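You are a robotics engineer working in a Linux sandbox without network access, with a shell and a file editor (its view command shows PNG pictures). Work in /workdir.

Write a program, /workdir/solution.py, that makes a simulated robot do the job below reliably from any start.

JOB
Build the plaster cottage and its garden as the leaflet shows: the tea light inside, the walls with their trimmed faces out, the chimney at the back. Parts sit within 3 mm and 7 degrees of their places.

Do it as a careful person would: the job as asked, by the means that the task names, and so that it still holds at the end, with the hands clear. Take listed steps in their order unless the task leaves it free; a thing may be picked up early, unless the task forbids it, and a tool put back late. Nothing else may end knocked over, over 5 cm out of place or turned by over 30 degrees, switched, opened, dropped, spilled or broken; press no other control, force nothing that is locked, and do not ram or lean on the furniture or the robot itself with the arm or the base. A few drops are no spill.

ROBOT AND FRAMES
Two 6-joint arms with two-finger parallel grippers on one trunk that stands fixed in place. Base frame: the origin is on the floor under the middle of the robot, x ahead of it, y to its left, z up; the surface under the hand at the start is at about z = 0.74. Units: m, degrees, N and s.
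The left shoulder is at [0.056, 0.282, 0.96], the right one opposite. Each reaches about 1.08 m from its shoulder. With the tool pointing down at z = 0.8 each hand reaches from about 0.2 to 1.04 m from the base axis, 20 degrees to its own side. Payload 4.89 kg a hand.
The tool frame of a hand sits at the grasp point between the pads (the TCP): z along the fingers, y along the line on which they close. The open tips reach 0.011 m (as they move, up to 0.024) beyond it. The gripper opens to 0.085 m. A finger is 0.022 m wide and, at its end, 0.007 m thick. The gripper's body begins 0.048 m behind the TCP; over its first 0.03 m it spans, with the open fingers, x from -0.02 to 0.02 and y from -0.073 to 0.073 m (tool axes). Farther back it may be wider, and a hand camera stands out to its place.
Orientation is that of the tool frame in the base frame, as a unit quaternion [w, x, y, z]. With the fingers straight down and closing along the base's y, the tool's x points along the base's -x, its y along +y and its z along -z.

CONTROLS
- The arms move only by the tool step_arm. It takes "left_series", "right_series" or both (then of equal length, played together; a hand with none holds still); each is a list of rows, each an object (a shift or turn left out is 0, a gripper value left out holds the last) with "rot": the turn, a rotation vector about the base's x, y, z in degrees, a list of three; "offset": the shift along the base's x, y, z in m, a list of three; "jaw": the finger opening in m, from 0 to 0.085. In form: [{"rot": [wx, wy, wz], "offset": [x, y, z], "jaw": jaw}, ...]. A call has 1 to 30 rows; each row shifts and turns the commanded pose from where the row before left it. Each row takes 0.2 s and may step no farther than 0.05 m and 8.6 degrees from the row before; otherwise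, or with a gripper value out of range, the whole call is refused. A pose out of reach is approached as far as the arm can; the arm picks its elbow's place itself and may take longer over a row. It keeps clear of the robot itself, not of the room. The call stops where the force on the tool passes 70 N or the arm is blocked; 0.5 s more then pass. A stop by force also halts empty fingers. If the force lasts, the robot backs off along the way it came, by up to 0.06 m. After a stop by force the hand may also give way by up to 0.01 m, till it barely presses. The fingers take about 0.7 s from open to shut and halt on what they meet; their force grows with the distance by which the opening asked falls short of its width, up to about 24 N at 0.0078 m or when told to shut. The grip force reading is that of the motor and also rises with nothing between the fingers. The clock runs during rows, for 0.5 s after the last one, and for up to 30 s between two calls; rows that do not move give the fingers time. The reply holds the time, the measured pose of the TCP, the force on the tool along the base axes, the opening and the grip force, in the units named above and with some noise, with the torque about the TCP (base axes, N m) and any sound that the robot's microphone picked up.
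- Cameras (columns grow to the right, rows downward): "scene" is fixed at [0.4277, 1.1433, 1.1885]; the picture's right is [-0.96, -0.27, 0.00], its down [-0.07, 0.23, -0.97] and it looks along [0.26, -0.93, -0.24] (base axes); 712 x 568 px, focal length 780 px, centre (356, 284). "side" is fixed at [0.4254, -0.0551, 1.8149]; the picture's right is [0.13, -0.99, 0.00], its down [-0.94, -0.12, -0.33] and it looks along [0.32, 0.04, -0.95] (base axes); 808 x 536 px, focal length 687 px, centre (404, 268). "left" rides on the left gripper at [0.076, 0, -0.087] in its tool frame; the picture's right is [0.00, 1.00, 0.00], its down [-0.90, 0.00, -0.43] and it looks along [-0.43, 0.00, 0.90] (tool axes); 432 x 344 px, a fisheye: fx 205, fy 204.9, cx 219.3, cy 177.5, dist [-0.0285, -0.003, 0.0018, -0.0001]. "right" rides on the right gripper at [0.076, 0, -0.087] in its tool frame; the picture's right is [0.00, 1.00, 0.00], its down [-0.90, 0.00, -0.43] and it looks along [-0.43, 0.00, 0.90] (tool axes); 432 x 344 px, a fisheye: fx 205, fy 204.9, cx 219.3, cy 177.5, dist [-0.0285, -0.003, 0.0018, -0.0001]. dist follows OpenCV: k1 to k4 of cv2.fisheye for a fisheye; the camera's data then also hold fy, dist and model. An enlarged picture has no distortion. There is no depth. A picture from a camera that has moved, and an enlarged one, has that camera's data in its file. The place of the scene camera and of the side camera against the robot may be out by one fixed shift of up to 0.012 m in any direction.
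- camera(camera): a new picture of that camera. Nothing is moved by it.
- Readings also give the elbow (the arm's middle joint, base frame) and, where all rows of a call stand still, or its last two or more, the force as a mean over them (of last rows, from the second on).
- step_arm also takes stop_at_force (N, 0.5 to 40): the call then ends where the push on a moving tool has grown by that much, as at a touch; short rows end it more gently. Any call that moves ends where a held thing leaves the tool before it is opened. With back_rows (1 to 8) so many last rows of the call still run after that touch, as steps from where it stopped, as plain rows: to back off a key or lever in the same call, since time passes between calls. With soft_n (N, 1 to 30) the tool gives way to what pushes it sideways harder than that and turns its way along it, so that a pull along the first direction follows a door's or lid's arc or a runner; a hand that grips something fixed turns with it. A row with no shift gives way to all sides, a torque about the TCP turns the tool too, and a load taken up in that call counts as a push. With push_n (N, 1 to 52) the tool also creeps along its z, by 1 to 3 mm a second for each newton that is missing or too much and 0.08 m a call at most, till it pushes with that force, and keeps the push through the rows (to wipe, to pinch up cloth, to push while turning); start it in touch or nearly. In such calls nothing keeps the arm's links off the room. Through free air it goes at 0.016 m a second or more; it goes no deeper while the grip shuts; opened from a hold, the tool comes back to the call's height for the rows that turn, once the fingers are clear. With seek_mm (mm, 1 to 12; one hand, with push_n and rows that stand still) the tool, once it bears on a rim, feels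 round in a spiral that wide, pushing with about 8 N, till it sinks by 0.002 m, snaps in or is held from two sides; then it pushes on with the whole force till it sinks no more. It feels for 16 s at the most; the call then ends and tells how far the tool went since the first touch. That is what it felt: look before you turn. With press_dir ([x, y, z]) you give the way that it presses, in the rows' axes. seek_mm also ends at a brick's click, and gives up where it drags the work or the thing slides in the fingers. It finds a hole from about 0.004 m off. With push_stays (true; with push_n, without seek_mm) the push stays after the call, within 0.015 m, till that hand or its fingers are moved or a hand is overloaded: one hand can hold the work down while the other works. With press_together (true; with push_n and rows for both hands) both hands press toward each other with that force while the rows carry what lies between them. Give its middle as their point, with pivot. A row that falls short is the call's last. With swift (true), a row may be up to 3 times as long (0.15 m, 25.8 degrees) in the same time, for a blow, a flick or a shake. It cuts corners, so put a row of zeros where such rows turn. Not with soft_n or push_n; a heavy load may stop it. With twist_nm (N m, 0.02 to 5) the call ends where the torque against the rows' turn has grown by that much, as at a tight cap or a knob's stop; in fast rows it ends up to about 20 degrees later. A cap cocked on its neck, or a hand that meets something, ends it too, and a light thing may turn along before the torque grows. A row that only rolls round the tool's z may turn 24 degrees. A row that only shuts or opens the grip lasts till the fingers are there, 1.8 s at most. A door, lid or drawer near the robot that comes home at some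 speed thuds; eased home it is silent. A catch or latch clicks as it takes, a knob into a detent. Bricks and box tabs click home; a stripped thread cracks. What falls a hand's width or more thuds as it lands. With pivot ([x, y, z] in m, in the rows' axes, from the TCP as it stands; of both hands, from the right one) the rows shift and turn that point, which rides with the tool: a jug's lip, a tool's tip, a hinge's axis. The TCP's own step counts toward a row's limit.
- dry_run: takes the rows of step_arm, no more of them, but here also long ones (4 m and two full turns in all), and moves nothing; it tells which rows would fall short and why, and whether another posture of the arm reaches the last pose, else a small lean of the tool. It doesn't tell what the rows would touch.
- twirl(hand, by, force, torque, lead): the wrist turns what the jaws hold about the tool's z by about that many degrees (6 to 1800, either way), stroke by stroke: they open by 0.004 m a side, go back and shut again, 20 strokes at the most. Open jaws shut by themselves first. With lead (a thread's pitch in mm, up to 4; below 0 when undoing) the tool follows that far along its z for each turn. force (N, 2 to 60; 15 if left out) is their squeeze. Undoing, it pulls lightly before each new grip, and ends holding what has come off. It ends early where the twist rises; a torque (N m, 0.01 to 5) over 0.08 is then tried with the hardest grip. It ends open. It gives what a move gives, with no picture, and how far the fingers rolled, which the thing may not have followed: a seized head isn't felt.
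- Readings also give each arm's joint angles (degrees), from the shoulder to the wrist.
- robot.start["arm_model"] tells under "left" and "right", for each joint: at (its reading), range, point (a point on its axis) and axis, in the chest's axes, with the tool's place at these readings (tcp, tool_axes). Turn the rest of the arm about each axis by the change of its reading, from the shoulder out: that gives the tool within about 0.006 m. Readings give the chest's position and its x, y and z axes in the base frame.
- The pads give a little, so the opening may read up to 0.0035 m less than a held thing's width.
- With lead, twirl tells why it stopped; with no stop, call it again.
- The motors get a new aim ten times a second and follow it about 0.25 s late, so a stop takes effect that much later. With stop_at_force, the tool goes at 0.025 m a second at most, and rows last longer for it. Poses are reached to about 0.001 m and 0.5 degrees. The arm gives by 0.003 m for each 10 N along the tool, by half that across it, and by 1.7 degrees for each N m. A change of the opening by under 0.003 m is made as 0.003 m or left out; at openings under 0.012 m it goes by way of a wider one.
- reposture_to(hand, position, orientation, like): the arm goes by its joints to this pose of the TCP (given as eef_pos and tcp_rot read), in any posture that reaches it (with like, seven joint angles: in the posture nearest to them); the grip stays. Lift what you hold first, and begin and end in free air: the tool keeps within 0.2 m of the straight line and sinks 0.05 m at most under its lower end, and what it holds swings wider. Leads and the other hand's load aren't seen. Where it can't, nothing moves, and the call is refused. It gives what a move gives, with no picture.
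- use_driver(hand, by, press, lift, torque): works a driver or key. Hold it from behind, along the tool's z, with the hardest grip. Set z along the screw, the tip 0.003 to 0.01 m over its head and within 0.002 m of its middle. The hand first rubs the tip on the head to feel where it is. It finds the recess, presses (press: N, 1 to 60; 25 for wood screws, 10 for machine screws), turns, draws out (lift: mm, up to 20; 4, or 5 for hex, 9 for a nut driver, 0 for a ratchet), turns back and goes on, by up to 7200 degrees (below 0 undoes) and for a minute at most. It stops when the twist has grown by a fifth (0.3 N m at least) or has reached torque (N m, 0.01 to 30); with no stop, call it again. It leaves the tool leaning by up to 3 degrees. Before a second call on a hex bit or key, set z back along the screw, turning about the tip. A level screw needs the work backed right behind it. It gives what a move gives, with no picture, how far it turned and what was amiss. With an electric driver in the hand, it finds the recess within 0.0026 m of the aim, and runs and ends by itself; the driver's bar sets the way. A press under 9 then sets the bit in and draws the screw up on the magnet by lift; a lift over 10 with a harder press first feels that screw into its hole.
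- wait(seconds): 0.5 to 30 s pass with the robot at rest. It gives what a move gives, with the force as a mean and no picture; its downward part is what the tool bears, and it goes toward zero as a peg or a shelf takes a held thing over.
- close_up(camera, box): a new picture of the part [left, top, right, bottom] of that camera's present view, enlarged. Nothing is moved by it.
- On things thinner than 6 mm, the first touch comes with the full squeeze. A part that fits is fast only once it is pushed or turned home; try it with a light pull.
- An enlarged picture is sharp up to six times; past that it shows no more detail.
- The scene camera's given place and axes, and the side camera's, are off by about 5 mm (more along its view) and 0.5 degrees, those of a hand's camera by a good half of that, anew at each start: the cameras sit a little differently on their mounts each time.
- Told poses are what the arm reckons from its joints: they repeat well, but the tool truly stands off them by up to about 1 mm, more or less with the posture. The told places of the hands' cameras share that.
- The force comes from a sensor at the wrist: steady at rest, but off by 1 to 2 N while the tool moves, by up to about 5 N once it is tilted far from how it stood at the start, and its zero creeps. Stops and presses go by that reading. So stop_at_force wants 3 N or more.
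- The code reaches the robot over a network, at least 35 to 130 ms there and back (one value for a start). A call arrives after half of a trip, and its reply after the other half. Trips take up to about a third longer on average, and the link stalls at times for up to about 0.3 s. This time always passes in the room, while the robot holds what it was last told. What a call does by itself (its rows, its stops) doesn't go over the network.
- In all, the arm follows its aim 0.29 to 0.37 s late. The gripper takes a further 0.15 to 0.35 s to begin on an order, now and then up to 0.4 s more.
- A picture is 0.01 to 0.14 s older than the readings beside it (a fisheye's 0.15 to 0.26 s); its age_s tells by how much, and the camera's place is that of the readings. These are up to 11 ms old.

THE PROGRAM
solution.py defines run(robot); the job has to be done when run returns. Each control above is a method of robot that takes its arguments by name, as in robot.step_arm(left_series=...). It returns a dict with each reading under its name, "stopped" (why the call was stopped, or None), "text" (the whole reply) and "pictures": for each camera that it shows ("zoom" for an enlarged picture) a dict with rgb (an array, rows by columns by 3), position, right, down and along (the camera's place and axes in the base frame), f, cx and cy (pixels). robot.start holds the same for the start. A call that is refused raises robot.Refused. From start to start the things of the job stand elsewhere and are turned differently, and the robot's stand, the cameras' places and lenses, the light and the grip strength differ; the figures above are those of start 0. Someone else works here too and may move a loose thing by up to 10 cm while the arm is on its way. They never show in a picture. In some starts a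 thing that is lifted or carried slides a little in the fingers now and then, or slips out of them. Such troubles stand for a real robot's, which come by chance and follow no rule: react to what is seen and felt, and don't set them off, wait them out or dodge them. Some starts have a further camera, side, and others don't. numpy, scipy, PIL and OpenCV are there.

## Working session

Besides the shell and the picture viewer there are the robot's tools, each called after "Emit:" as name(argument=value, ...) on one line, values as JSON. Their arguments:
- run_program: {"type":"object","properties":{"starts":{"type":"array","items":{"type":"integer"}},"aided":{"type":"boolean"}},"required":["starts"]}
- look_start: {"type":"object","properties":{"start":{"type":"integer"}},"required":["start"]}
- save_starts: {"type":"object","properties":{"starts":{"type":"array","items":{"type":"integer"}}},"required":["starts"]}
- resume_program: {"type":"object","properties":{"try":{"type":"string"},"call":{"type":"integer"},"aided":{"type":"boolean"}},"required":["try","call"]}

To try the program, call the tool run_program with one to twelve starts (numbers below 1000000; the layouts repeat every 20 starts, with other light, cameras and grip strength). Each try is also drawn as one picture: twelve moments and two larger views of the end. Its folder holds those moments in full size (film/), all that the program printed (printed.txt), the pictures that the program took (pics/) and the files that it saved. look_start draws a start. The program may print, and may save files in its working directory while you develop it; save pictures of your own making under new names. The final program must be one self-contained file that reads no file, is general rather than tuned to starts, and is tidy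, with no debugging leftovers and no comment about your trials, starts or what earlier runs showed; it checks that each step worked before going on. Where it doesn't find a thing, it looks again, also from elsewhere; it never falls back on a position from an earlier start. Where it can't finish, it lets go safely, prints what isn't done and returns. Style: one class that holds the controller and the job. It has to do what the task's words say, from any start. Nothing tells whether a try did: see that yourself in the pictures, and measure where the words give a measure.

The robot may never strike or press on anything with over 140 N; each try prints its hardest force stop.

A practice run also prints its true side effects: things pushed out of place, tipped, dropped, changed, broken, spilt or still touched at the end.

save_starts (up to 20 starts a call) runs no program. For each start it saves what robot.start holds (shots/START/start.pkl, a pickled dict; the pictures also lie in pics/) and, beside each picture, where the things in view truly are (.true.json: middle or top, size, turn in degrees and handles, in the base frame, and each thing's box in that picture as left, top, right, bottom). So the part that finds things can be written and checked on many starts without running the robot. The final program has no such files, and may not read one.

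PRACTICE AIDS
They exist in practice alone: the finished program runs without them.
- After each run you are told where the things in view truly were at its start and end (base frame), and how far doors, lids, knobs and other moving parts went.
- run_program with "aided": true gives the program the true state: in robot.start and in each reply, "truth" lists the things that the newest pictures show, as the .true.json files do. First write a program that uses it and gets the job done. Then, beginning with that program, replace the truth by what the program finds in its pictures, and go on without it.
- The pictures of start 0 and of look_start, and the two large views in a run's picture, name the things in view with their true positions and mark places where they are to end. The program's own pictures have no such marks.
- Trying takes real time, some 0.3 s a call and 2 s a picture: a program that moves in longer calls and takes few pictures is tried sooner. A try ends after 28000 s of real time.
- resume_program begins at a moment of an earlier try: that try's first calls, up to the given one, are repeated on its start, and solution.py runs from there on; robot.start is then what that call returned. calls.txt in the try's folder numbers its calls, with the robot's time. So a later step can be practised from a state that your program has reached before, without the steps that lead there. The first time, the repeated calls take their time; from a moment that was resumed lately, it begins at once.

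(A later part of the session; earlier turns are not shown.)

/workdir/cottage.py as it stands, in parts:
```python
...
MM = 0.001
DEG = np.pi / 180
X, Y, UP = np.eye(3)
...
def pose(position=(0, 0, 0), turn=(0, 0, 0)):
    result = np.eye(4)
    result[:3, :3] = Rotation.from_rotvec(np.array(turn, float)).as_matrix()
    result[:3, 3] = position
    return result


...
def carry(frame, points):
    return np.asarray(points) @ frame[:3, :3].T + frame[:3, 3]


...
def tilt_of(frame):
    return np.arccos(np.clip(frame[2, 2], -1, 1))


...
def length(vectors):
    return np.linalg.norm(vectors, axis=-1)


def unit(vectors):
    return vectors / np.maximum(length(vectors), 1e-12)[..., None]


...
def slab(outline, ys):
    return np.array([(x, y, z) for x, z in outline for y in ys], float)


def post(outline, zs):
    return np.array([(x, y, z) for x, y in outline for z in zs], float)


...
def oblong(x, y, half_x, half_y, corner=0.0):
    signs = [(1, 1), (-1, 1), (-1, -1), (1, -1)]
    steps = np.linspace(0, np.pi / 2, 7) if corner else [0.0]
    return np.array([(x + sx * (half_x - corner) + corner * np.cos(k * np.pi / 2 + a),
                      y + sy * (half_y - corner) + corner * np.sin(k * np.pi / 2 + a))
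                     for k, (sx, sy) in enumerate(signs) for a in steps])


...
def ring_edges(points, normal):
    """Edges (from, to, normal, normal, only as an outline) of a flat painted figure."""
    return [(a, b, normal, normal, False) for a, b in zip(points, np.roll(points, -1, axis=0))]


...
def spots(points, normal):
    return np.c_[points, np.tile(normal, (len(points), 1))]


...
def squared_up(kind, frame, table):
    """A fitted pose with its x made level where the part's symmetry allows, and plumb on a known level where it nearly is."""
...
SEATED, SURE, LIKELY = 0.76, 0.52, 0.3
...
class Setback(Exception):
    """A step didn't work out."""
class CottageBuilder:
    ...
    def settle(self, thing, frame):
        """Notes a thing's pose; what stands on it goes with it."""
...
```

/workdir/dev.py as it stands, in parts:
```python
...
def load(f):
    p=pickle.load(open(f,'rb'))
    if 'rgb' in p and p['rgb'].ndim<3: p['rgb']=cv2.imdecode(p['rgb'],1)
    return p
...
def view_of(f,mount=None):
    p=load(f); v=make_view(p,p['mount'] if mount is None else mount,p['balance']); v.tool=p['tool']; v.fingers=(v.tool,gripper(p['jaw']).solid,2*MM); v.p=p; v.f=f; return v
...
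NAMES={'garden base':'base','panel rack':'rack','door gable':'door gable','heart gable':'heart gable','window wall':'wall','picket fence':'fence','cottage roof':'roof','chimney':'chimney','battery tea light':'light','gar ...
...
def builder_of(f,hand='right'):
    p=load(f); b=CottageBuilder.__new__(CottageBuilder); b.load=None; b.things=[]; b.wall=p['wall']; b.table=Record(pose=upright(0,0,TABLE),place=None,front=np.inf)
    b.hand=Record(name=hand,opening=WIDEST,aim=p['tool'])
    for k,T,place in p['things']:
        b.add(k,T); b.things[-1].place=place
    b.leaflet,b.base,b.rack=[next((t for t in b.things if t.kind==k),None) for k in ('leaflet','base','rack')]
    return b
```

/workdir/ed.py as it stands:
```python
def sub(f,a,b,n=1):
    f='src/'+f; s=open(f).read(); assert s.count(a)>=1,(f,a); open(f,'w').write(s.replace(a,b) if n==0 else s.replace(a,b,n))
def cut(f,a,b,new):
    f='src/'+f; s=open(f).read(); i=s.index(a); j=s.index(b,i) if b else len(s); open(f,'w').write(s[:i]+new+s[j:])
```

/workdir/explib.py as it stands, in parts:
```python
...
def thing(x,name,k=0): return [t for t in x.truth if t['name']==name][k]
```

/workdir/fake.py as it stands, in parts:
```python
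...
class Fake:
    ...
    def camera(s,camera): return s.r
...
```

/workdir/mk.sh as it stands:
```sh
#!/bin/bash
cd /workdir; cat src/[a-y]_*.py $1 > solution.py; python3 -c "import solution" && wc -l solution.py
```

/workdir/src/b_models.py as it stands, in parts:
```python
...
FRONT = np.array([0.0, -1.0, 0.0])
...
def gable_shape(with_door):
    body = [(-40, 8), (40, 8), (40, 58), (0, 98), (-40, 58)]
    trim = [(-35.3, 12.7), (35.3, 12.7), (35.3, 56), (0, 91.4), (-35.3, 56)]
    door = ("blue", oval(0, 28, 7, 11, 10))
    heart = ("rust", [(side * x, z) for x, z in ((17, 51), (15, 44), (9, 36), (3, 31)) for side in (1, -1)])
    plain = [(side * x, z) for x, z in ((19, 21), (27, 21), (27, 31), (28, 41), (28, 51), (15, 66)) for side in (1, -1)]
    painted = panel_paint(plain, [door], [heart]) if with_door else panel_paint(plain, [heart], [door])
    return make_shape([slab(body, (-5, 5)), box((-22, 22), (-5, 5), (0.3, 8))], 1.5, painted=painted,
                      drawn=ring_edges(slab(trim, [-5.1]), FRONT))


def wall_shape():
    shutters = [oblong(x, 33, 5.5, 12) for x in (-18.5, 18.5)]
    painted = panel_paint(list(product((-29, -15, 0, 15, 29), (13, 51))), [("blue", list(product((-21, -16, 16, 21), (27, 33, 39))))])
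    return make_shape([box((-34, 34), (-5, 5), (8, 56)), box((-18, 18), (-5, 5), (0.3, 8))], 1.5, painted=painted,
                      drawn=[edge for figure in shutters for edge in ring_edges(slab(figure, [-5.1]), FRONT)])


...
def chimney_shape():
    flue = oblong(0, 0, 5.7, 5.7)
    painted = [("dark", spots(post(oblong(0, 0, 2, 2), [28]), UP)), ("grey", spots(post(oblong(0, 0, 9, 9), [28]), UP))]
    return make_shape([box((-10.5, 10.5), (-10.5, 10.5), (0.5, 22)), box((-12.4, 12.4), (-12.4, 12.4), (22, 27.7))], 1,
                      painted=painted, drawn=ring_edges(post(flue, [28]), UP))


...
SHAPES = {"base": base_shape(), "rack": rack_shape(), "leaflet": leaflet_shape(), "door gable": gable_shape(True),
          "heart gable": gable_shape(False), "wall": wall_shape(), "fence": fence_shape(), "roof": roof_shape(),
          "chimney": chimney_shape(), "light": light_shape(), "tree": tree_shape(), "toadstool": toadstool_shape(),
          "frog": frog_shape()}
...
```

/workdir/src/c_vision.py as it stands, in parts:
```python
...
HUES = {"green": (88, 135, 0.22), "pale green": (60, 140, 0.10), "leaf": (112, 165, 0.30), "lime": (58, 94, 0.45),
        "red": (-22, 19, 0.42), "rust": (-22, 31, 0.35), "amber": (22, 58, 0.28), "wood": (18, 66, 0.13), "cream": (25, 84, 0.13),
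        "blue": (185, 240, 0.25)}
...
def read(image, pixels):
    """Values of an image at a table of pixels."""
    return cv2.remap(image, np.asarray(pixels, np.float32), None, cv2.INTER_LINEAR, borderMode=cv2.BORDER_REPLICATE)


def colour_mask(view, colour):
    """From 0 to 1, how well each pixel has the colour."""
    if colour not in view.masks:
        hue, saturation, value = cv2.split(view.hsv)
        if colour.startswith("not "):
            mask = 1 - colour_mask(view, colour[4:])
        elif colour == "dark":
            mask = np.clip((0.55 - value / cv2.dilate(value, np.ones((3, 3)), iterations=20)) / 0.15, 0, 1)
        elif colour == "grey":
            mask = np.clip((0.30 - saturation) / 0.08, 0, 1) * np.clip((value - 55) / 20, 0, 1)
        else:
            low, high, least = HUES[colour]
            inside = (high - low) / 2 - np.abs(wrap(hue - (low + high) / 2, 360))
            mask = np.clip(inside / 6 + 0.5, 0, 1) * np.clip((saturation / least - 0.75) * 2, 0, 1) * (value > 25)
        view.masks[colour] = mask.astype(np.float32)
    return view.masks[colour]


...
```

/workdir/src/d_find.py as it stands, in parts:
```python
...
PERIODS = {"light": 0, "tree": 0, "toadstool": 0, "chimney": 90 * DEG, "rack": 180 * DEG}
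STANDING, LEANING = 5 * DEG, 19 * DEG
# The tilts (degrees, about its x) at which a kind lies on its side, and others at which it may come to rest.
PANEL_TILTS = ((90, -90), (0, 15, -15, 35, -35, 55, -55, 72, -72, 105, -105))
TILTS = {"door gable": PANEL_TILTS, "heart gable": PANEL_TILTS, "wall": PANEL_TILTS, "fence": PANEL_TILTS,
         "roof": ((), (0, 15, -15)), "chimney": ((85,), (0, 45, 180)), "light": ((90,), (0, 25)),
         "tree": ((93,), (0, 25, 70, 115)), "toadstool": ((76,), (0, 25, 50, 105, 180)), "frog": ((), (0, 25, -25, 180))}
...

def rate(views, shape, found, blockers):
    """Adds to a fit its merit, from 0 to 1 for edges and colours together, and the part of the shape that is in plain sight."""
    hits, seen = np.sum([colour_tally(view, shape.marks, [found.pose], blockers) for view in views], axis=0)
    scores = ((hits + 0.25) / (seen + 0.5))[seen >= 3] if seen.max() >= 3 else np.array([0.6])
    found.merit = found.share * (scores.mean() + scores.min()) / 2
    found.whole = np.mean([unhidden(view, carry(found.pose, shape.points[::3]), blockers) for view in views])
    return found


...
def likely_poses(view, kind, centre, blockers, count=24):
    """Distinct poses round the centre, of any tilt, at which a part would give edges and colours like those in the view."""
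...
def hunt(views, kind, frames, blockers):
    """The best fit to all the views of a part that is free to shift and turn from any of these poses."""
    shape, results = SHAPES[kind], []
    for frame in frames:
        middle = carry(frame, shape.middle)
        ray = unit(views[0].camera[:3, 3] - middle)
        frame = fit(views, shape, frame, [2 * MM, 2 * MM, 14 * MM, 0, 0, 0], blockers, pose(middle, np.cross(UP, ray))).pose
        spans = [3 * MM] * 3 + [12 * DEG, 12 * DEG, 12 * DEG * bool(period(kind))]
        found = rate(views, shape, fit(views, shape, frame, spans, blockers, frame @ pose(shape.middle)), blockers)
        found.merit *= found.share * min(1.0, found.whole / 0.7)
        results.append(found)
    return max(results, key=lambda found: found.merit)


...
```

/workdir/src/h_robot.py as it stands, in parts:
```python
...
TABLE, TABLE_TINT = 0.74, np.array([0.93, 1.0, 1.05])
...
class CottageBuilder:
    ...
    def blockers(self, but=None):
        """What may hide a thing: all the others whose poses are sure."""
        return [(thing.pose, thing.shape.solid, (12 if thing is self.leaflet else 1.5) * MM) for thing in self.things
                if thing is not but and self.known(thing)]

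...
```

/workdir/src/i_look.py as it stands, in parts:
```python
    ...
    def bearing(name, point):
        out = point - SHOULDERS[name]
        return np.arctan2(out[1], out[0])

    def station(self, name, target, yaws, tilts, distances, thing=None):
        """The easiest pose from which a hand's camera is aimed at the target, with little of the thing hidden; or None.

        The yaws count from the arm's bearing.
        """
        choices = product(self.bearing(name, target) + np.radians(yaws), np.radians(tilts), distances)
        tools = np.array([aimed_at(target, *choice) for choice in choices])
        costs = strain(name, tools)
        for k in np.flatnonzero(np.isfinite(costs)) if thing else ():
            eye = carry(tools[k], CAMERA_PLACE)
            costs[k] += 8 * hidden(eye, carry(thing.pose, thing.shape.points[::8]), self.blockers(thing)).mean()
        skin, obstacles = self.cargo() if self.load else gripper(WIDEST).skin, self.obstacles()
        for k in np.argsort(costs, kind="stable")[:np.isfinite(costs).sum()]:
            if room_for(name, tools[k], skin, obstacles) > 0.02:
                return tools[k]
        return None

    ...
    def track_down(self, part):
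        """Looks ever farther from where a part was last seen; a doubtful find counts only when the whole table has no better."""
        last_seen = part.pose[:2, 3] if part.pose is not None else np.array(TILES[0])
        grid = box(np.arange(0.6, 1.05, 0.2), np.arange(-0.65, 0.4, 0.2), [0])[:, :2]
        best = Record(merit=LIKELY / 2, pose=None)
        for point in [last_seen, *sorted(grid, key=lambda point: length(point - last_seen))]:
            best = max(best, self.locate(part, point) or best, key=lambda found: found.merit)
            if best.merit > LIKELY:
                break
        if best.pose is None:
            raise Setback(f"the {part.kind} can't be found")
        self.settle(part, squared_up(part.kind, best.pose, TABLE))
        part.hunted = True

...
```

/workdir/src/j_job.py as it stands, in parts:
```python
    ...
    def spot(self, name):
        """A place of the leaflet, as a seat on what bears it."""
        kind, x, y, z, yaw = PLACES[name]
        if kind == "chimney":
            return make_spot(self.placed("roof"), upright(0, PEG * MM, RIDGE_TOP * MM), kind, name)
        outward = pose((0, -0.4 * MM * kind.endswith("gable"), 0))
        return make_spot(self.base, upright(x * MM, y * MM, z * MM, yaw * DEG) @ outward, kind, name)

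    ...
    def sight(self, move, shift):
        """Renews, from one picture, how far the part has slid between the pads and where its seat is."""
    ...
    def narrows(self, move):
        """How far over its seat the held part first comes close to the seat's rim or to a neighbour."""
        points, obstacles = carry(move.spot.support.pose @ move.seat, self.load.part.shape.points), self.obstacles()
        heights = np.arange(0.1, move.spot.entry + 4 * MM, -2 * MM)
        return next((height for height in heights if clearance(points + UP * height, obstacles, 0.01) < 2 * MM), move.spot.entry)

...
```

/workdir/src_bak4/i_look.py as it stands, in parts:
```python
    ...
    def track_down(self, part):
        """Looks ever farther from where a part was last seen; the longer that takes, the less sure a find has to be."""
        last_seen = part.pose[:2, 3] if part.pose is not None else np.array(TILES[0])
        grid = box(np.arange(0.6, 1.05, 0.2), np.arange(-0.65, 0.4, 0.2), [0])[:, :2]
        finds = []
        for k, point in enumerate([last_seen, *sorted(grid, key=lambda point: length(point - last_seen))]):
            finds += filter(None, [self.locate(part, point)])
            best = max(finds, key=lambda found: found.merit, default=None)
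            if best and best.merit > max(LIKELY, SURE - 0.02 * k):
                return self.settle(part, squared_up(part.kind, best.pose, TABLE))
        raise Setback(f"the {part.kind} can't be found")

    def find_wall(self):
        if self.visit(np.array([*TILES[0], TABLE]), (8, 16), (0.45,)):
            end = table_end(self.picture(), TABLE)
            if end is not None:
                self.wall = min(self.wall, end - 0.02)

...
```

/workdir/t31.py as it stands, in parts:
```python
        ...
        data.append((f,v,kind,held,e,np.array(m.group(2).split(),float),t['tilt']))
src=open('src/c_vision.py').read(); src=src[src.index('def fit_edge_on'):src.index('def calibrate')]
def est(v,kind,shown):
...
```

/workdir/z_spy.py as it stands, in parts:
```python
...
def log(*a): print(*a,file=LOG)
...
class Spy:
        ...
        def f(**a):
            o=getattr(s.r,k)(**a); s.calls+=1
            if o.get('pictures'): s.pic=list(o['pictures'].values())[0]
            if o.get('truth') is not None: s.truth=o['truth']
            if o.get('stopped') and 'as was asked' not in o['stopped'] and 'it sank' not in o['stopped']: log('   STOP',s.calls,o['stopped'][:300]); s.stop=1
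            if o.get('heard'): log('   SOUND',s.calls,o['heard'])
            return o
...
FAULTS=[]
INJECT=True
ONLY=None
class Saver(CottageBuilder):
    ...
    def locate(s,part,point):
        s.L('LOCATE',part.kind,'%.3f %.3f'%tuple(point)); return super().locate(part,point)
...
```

View /workdir/m.png

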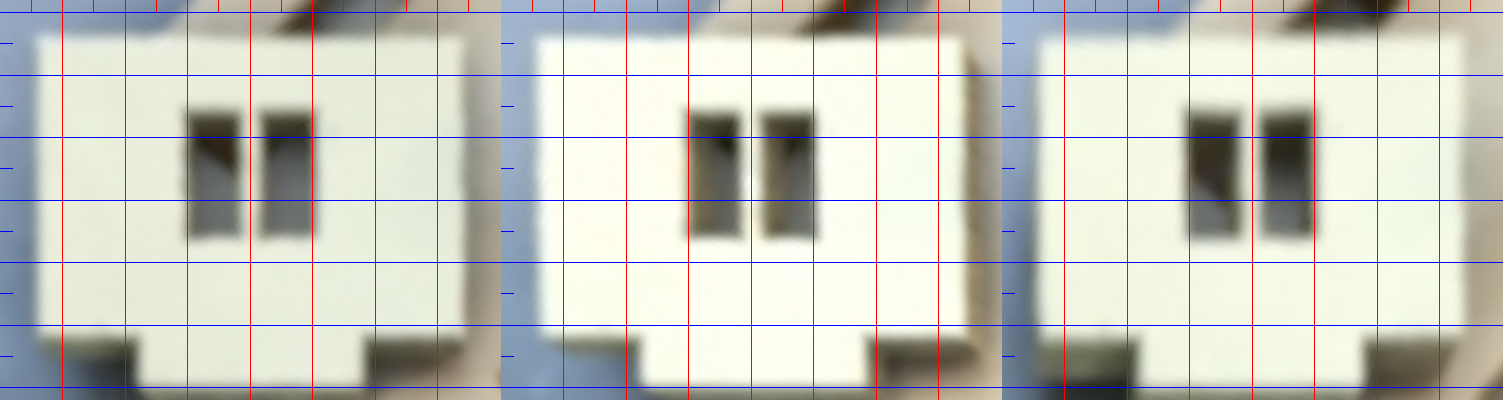

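```bash
cd /workdir && cp -r src src_bak5 && cat > e1.py <<'E'
from ed import *
sub('j_job.py','obstacles, 0.01) < 2 * MM), move.spot.entry)','obstacles, 0.01) < 3.5 * MM), move.spot.entry)')
sub('c_vision.py','''            low, high, least = HUES[colour]
''','''            low, high, least = HUES[colour]
            if colour == "cream":
                least = least * np.clip((260 - value) / 70, 0.35, 1)  # it pales in strong light
''')
sub('b_models.py','''    shutters = [oblong(x, 33, 5.5, 12) for x in (-18.5, 18.5)]
''','''    shutters, panes = [oblong(x, 33, 5.5, 12) for x in (-18.5, 18.5)], [oblong(x, 34, 4.25, 10) for x in (-5.75, 5.75)]
    drawn = [edge for figures, side in ((shutters, 1), (panes, -1)) for figure in figures
             for edge in ring_edges(slab(figure, [-5.1 * side]), FRONT * side)]
''')
sub('b_models.py','''1.5, painted=painted,
                      drawn=[edge for figure in shutters for edge in ring_edges(slab(figure, [-5.1]), FRONT)])''','''1.5, painted=painted, drawn=drawn)''')
sub('b_models.py','''    painted = [("dark", spots(post(oblong(0, 0, 2, 2), [28]), UP)), ("grey", spots(post(oblong(0, 0, 9, 9), [28]), UP))]
''','''    painted = [("dark", spots(post(oblong(0, 0, 2, 2), [28]), UP)), ("grey", spots(post(oblong(0, 0, 9, 9), [28]), UP))]
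    painted += [("grey", spots([side * 12.4 + UP * 25], side)) for side in (X, Y, -X, -Y)]
''')
sub('d_find.py','(0, 15, -15, 35, -35, 55, -55, 72, -72, 105, -105))','(0, 15, -15, 35, -35, 55, -55, 72, -72, 105, -105, 180))')
sub('d_find.py','def rate(views, shape, found, blockers):','def rate(views, shape, found, blockers, unseen=0.6):')
sub('d_find.py','''    """Adds to a fit its merit, from 0 to 1 for edges and colours together, and the part of the shape that is in plain sight."""''',
'''    """Adds to a fit its merit, from 0 to 1 for edges and colours together, and the part of the shape that is in plain sight.

    unseen stands in for the colours where none of them faces a camera.
    """''')
sub('d_find.py','else np.array([0.6])','else np.array([unseen])')
sub('d_find.py','frame @ pose(shape.middle)), blockers)','frame @ pose(shape.middle)), blockers, 0.2)')
sub('h_robot.py' if 'def station' in open('src/h_robot.py').read() else 'i_look.py','''self.blockers(thing)).mean()
''','''self.blockers(thing)).mean()
            if thing.kind in PANELS and thing.support is None and abs(unit(eye - target) @ thing.pose[:3, 1]) < 0.35:
                costs[k] += 5
''')
sub('i_look.py','''with little of the thing hidden; or None.

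        The yaws count from the arm's bearing.''','''with little of the thing hidden; or None.

        The yaws count from the arm's bearing. A loose panel is better seen by its face than edge on.''')
sub('d_find.py','''TILTS = {"door gable": PANEL_TILTS, "heart gable": PANEL_TILTS, "wall": PANEL_TILTS, "fence": PANEL_TILTS,
         "roof"''','''TILTS = {**dict.fromkeys(PANELS, PANEL_TILTS),
         "roof"''')
sub('d_find.py','STANDING, LEANING =','PANELS = ("door gable", "heart gable", "wall", "fence")\nSTANDING, LEANING =')
E
python3 e1.py && ./mk.sh && cat > t48.py <<'E'
# redo saved hunts with the present code
from dev import *
for a in sys.argv[1:]:
    r,n=a.split(':'); kind,ns,T=pickle.load(open(f'runs/{r}/h{int(n):03d}.pkl','rb')); vs=[view_of(f'runs/{r}/v{k:03d}.pkl') for k in ns]; b=builder_of(vs[-1].f)
    L=[l for l in open(f'runs/{r}/log.txt') if 'LOCATE' in l or 'HUNT' in l]; i=next(i for i,l in enumerate(L) if f'HUNT [{ns[0]},' in l); pt=list(map(float,L[i-1].split()[-2:]))
    c=np.array([pt[0],max(pt[1],b.wall+.1),TABLE]); fr=likely_poses(vs[0],kind,c,b.blockers()); f=hunt(vs,kind,fr,b.blockers())
    m=carry(f.pose,SHAPES[kind].middle); t=min((t for t in vs[0].p['truth'] if NAMES.get(t['name'])==kind),key=lambda t:length(m-t['centre']),default=None)
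    print(a,kind,'merit %.2f share %.2f whole %.2f tilt %.0f'%(f.merit,f.share,f.whole,tilt_of(f.pose)/DEG),t and ((m-t['centre'])*1000,t['tilt']),flush=True)
E
(python3 t48.py 031_start122:{68,71,76,90,114,180,183,189} 031_start121:{64,67,73,85,82} > o1.txt &  python3 t48.py 031_start125:{57,60,63,69,72,75,84,97,139,152,103} > o2.txt; wait; cat o1.txt o2.txt)
```

```text
1847 solution.py
031_start122:68 chimney merit 0.22 share 0.74 whole 1.00 tilt 84 (array([-1.02,  0.62,  0.92]), 85)
031_start122:71 chimney merit 0.27 share 0.73 whole 1.00 tilt 85 (array([-0.99,  0.26,  1.07]), 85)
031_start122:76 chimney merit 0.23 share 0.56 whole 0.56 tilt 56 (array([263.6 ,  86.57,  11.78]), 85)
031_start122:90 chimney merit 0.02 share 0.51 whole 0.28 tilt 178 (array([123.96, 238.16,  17.27]), 85)
031_start122:114 chimney merit 0.15 share 0.41 whole 1.00 tilt 78 (array([-25.24, 851.65,  -3.55]), 85)
031_start122:180 fence merit 0.51 share 0.71 whole 0.94 tilt 179 (array([ 0.3 , -0.1 ,  0.62]), 180)
031_start122:183 fence merit 0.50 share 0.71 whole 0.94 tilt 179 (array([ 0.22, -0.5 , -0.49]), 180)
031_start122:189 fence merit 0.20 share 0.45 whole 1.00 tilt 26 (array([232.05, 115.68,   6.9 ]), 0)
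031_start121:64 wall merit 0.08 share 0.47 whole 0.54 tilt 0 (array([ -4.73,   1.23, -10.82]), 30)
031_start121:67 wall merit 0.13 share 0.46 whole 0.44 tilt 178 (array([-17.68,   0.39,  -6.57]), 30)
031_start121:73 wall merit 0.12 share 0.43 whole 0.60 tilt 59 (array([  44.57, -124.12,  -18.62]), 0)
031_start121:85 wall merit 0.13 share 0.82 whole 0.94 tilt 31 (array([ 194.16, -111.57,   -6.29]), 30)
031_start121:82 wall merit 0.05 share 0.51 whole 1.00 tilt 18 (array([-267.34,   51.57,   -8.76]), 30)
031_start125:57 wall merit 0.71 share 0.86 whole 0.72 tilt 88 (array([ 1.72, -0.37,  0.8 ]), 90)
031_start125:60 wall merit 0.69 share 0.87 whole 0.65 tilt 90 (array([ 1.92, -0.47,  0.96]), 90)
031_start125:63 wall merit 0.11 share 0.63 whole 0.95 tilt 30 (array([ 155.12, -123.9 ,   10.54]), 90)
031_start125:69 wall merit 0.12 share 0.42 whole 0.71 tilt 23 (array([15.72, 67.45,  9.73]), 90)
031_start125:72 wall merit 0.22 share 0.48 whole 0.93 tilt 25 (array([-91.03, -65.69,  -3.16]), 0)
031_start125:75 wall merit 0.09 share 0.68 whole 0.93 tilt 27 (array([ 174.36, -360.97,   14.11]), 90)
031_start125:84 wall merit 0.26 share 0.53 whole 0.74 tilt 35 (array([-89.55,   1.24,  -8.77]), 0)
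031_start125:97 wall merit 0.24 share 0.49 whole 0.72 tilt 36 (array([-156.3 ,  132.57,    5.42]), 90)
031_start125:139 wall merit 0.10 share 0.69 whole 1.00 tilt 30 (array([  94.62, -222.13,    4.65]), 0)
031_start125:152 wall merit 0.13 share 0.82 whole 0.79 tilt 32 (array([  99.69, -215.55,   -6.85]), 0)
031_start125:103 wall merit 0.21 share 0.57 whole 0.91 tilt 28 (array([-155.49,   35.86,    9.89]), 90)
```

```bash
cd /workdir && cat > e2.py <<'E'
from ed import *
cut('i_look.py','        best = Record(merit=LIKELY / 2, pose=None)','        part.hunted = True','''        finds = []
        for point in [last_seen, *sorted(grid, key=lambda point: length(point - last_seen))]:
            found = self.locate(part, point)
            if found and found.merit > LIKELY:
                finds = [found]
                break
            if found and found.merit > LIKELY / 2:
                finds.append(found)
        if not finds:
            raise Setback(f"the {part.kind} can't be found")
        best = max(finds, key=lambda found: found.merit / (0.5 + length(found.pose[:2, 3] - last_seen)))
        self.settle(part, squared_up(part.kind, best.pose, TABLE))
''')
E
cat ed.py; python3 e2.py; grep -n -A22 "def track_down" src/i_look.py; sed -i 's/^INJECT=True/INJECT=False/' z_spy.py; ./mk.sh z_spy.py; (python3 t44.py 029 > o1.txt & python3 t44.py 031 > o2.txt; wait; cat o1.txt o2.txt)
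```

```text
def sub(f,a,b,n=1):
    f='src/'+f; s=open(f).read(); assert s.count(a)>=1,(f,a); open(f,'w').write(s.replace(a,b) if n==0 else s.replace(a,b,n))
def cut(f,a,b,new):
    f='src/'+f; s=open(f).read(); i=s.index(a); j=s.index(b,i) if b else len(s); open(f,'w').write(s[:i]+new+s[j:])
150:    def track_down(self, part):
151-        """Looks ever farther from where a part was last seen; a doubtful find counts only when the whole table has no better."""
152-        last_seen = part.pose[:2, 3] if part.pose is not None else np.array(TILES[0])
153-        grid = box(np.arange(0.6, 1.05, 0.2), np.arange(-0.65, 0.4, 0.2), [0])[:, :2]
154-        finds = []
155-        for point in [last_seen, *sorted(grid, key=lambda point: length(point - last_seen))]:
156-            found = self.locate(part, point)
157-            if found and found.merit > LIKELY:
158-                finds = [found]
159-                break
160-            if found and found.merit > LIKELY / 2:
161-                finds.append(found)
162-        if not finds:
163-            raise Setback(f"the {part.kind} can't be found")
164-        best = max(finds, key=lambda found: found.merit / (0.5 + length(found.pose[:2, 3] - last_seen)))
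165-        self.settle(part, squared_up(part.kind, best.pose, TABLE))
166-        part.hunted = True
167-
168-    def find_wall(self):
169-        if self.visit(np.array([*TILES[0], TABLE]), (8, 16), (0.45,)):
170-            end = table_end(self.picture(), TABLE)
171-            if end is not None:
172-                self.wall = min(self.wall, end - 0.02)
1967 solution.py
029_start112 h0.92/0.32 d0.86/0.37 w0.89/0.21 w0.92/0.21
029_start113 h0.93/0.33 d0.88/0.38 w0.89/0.22 w0.96/0.21
029_start114 h0.95/0.33 d0.88/0.39 w0.91/0.24 w0.91/0.24
029_start115 h0.94/0.32 d0.86/0.36 w0.93/0.24 w0.92/0.23
029_start116 h0.96/0.34 d0.87/0.38 w0.93/0.23 w0.93/0.24
029_start118 h0.94/0.33 d0.87/0.39 w0.92/0.24 w0.87/0.22
029_start119 h0.93/0.32 d0.89/0.39 w0.93/0.24 w0.91/0.24
031_start120 h0.95/0.33 d0.88/0.39 w0.88/0.20 w0.93/0.22
031_start124 h0.94/0.33 d0.88/0.39 w0.90/0.23 w0.93/0.24
031_start125 h0.92/0.32 d0.88/0.39 w0.90/0.23 w0.92/0.22
031_start126 h0.95/0.33 d0.88/0.39 w0.92/0.23 w0.93/0.23
031_start127 h0.93/0.32 d0.88/0.37 w0.89/0.22 w0.90/0.22
```

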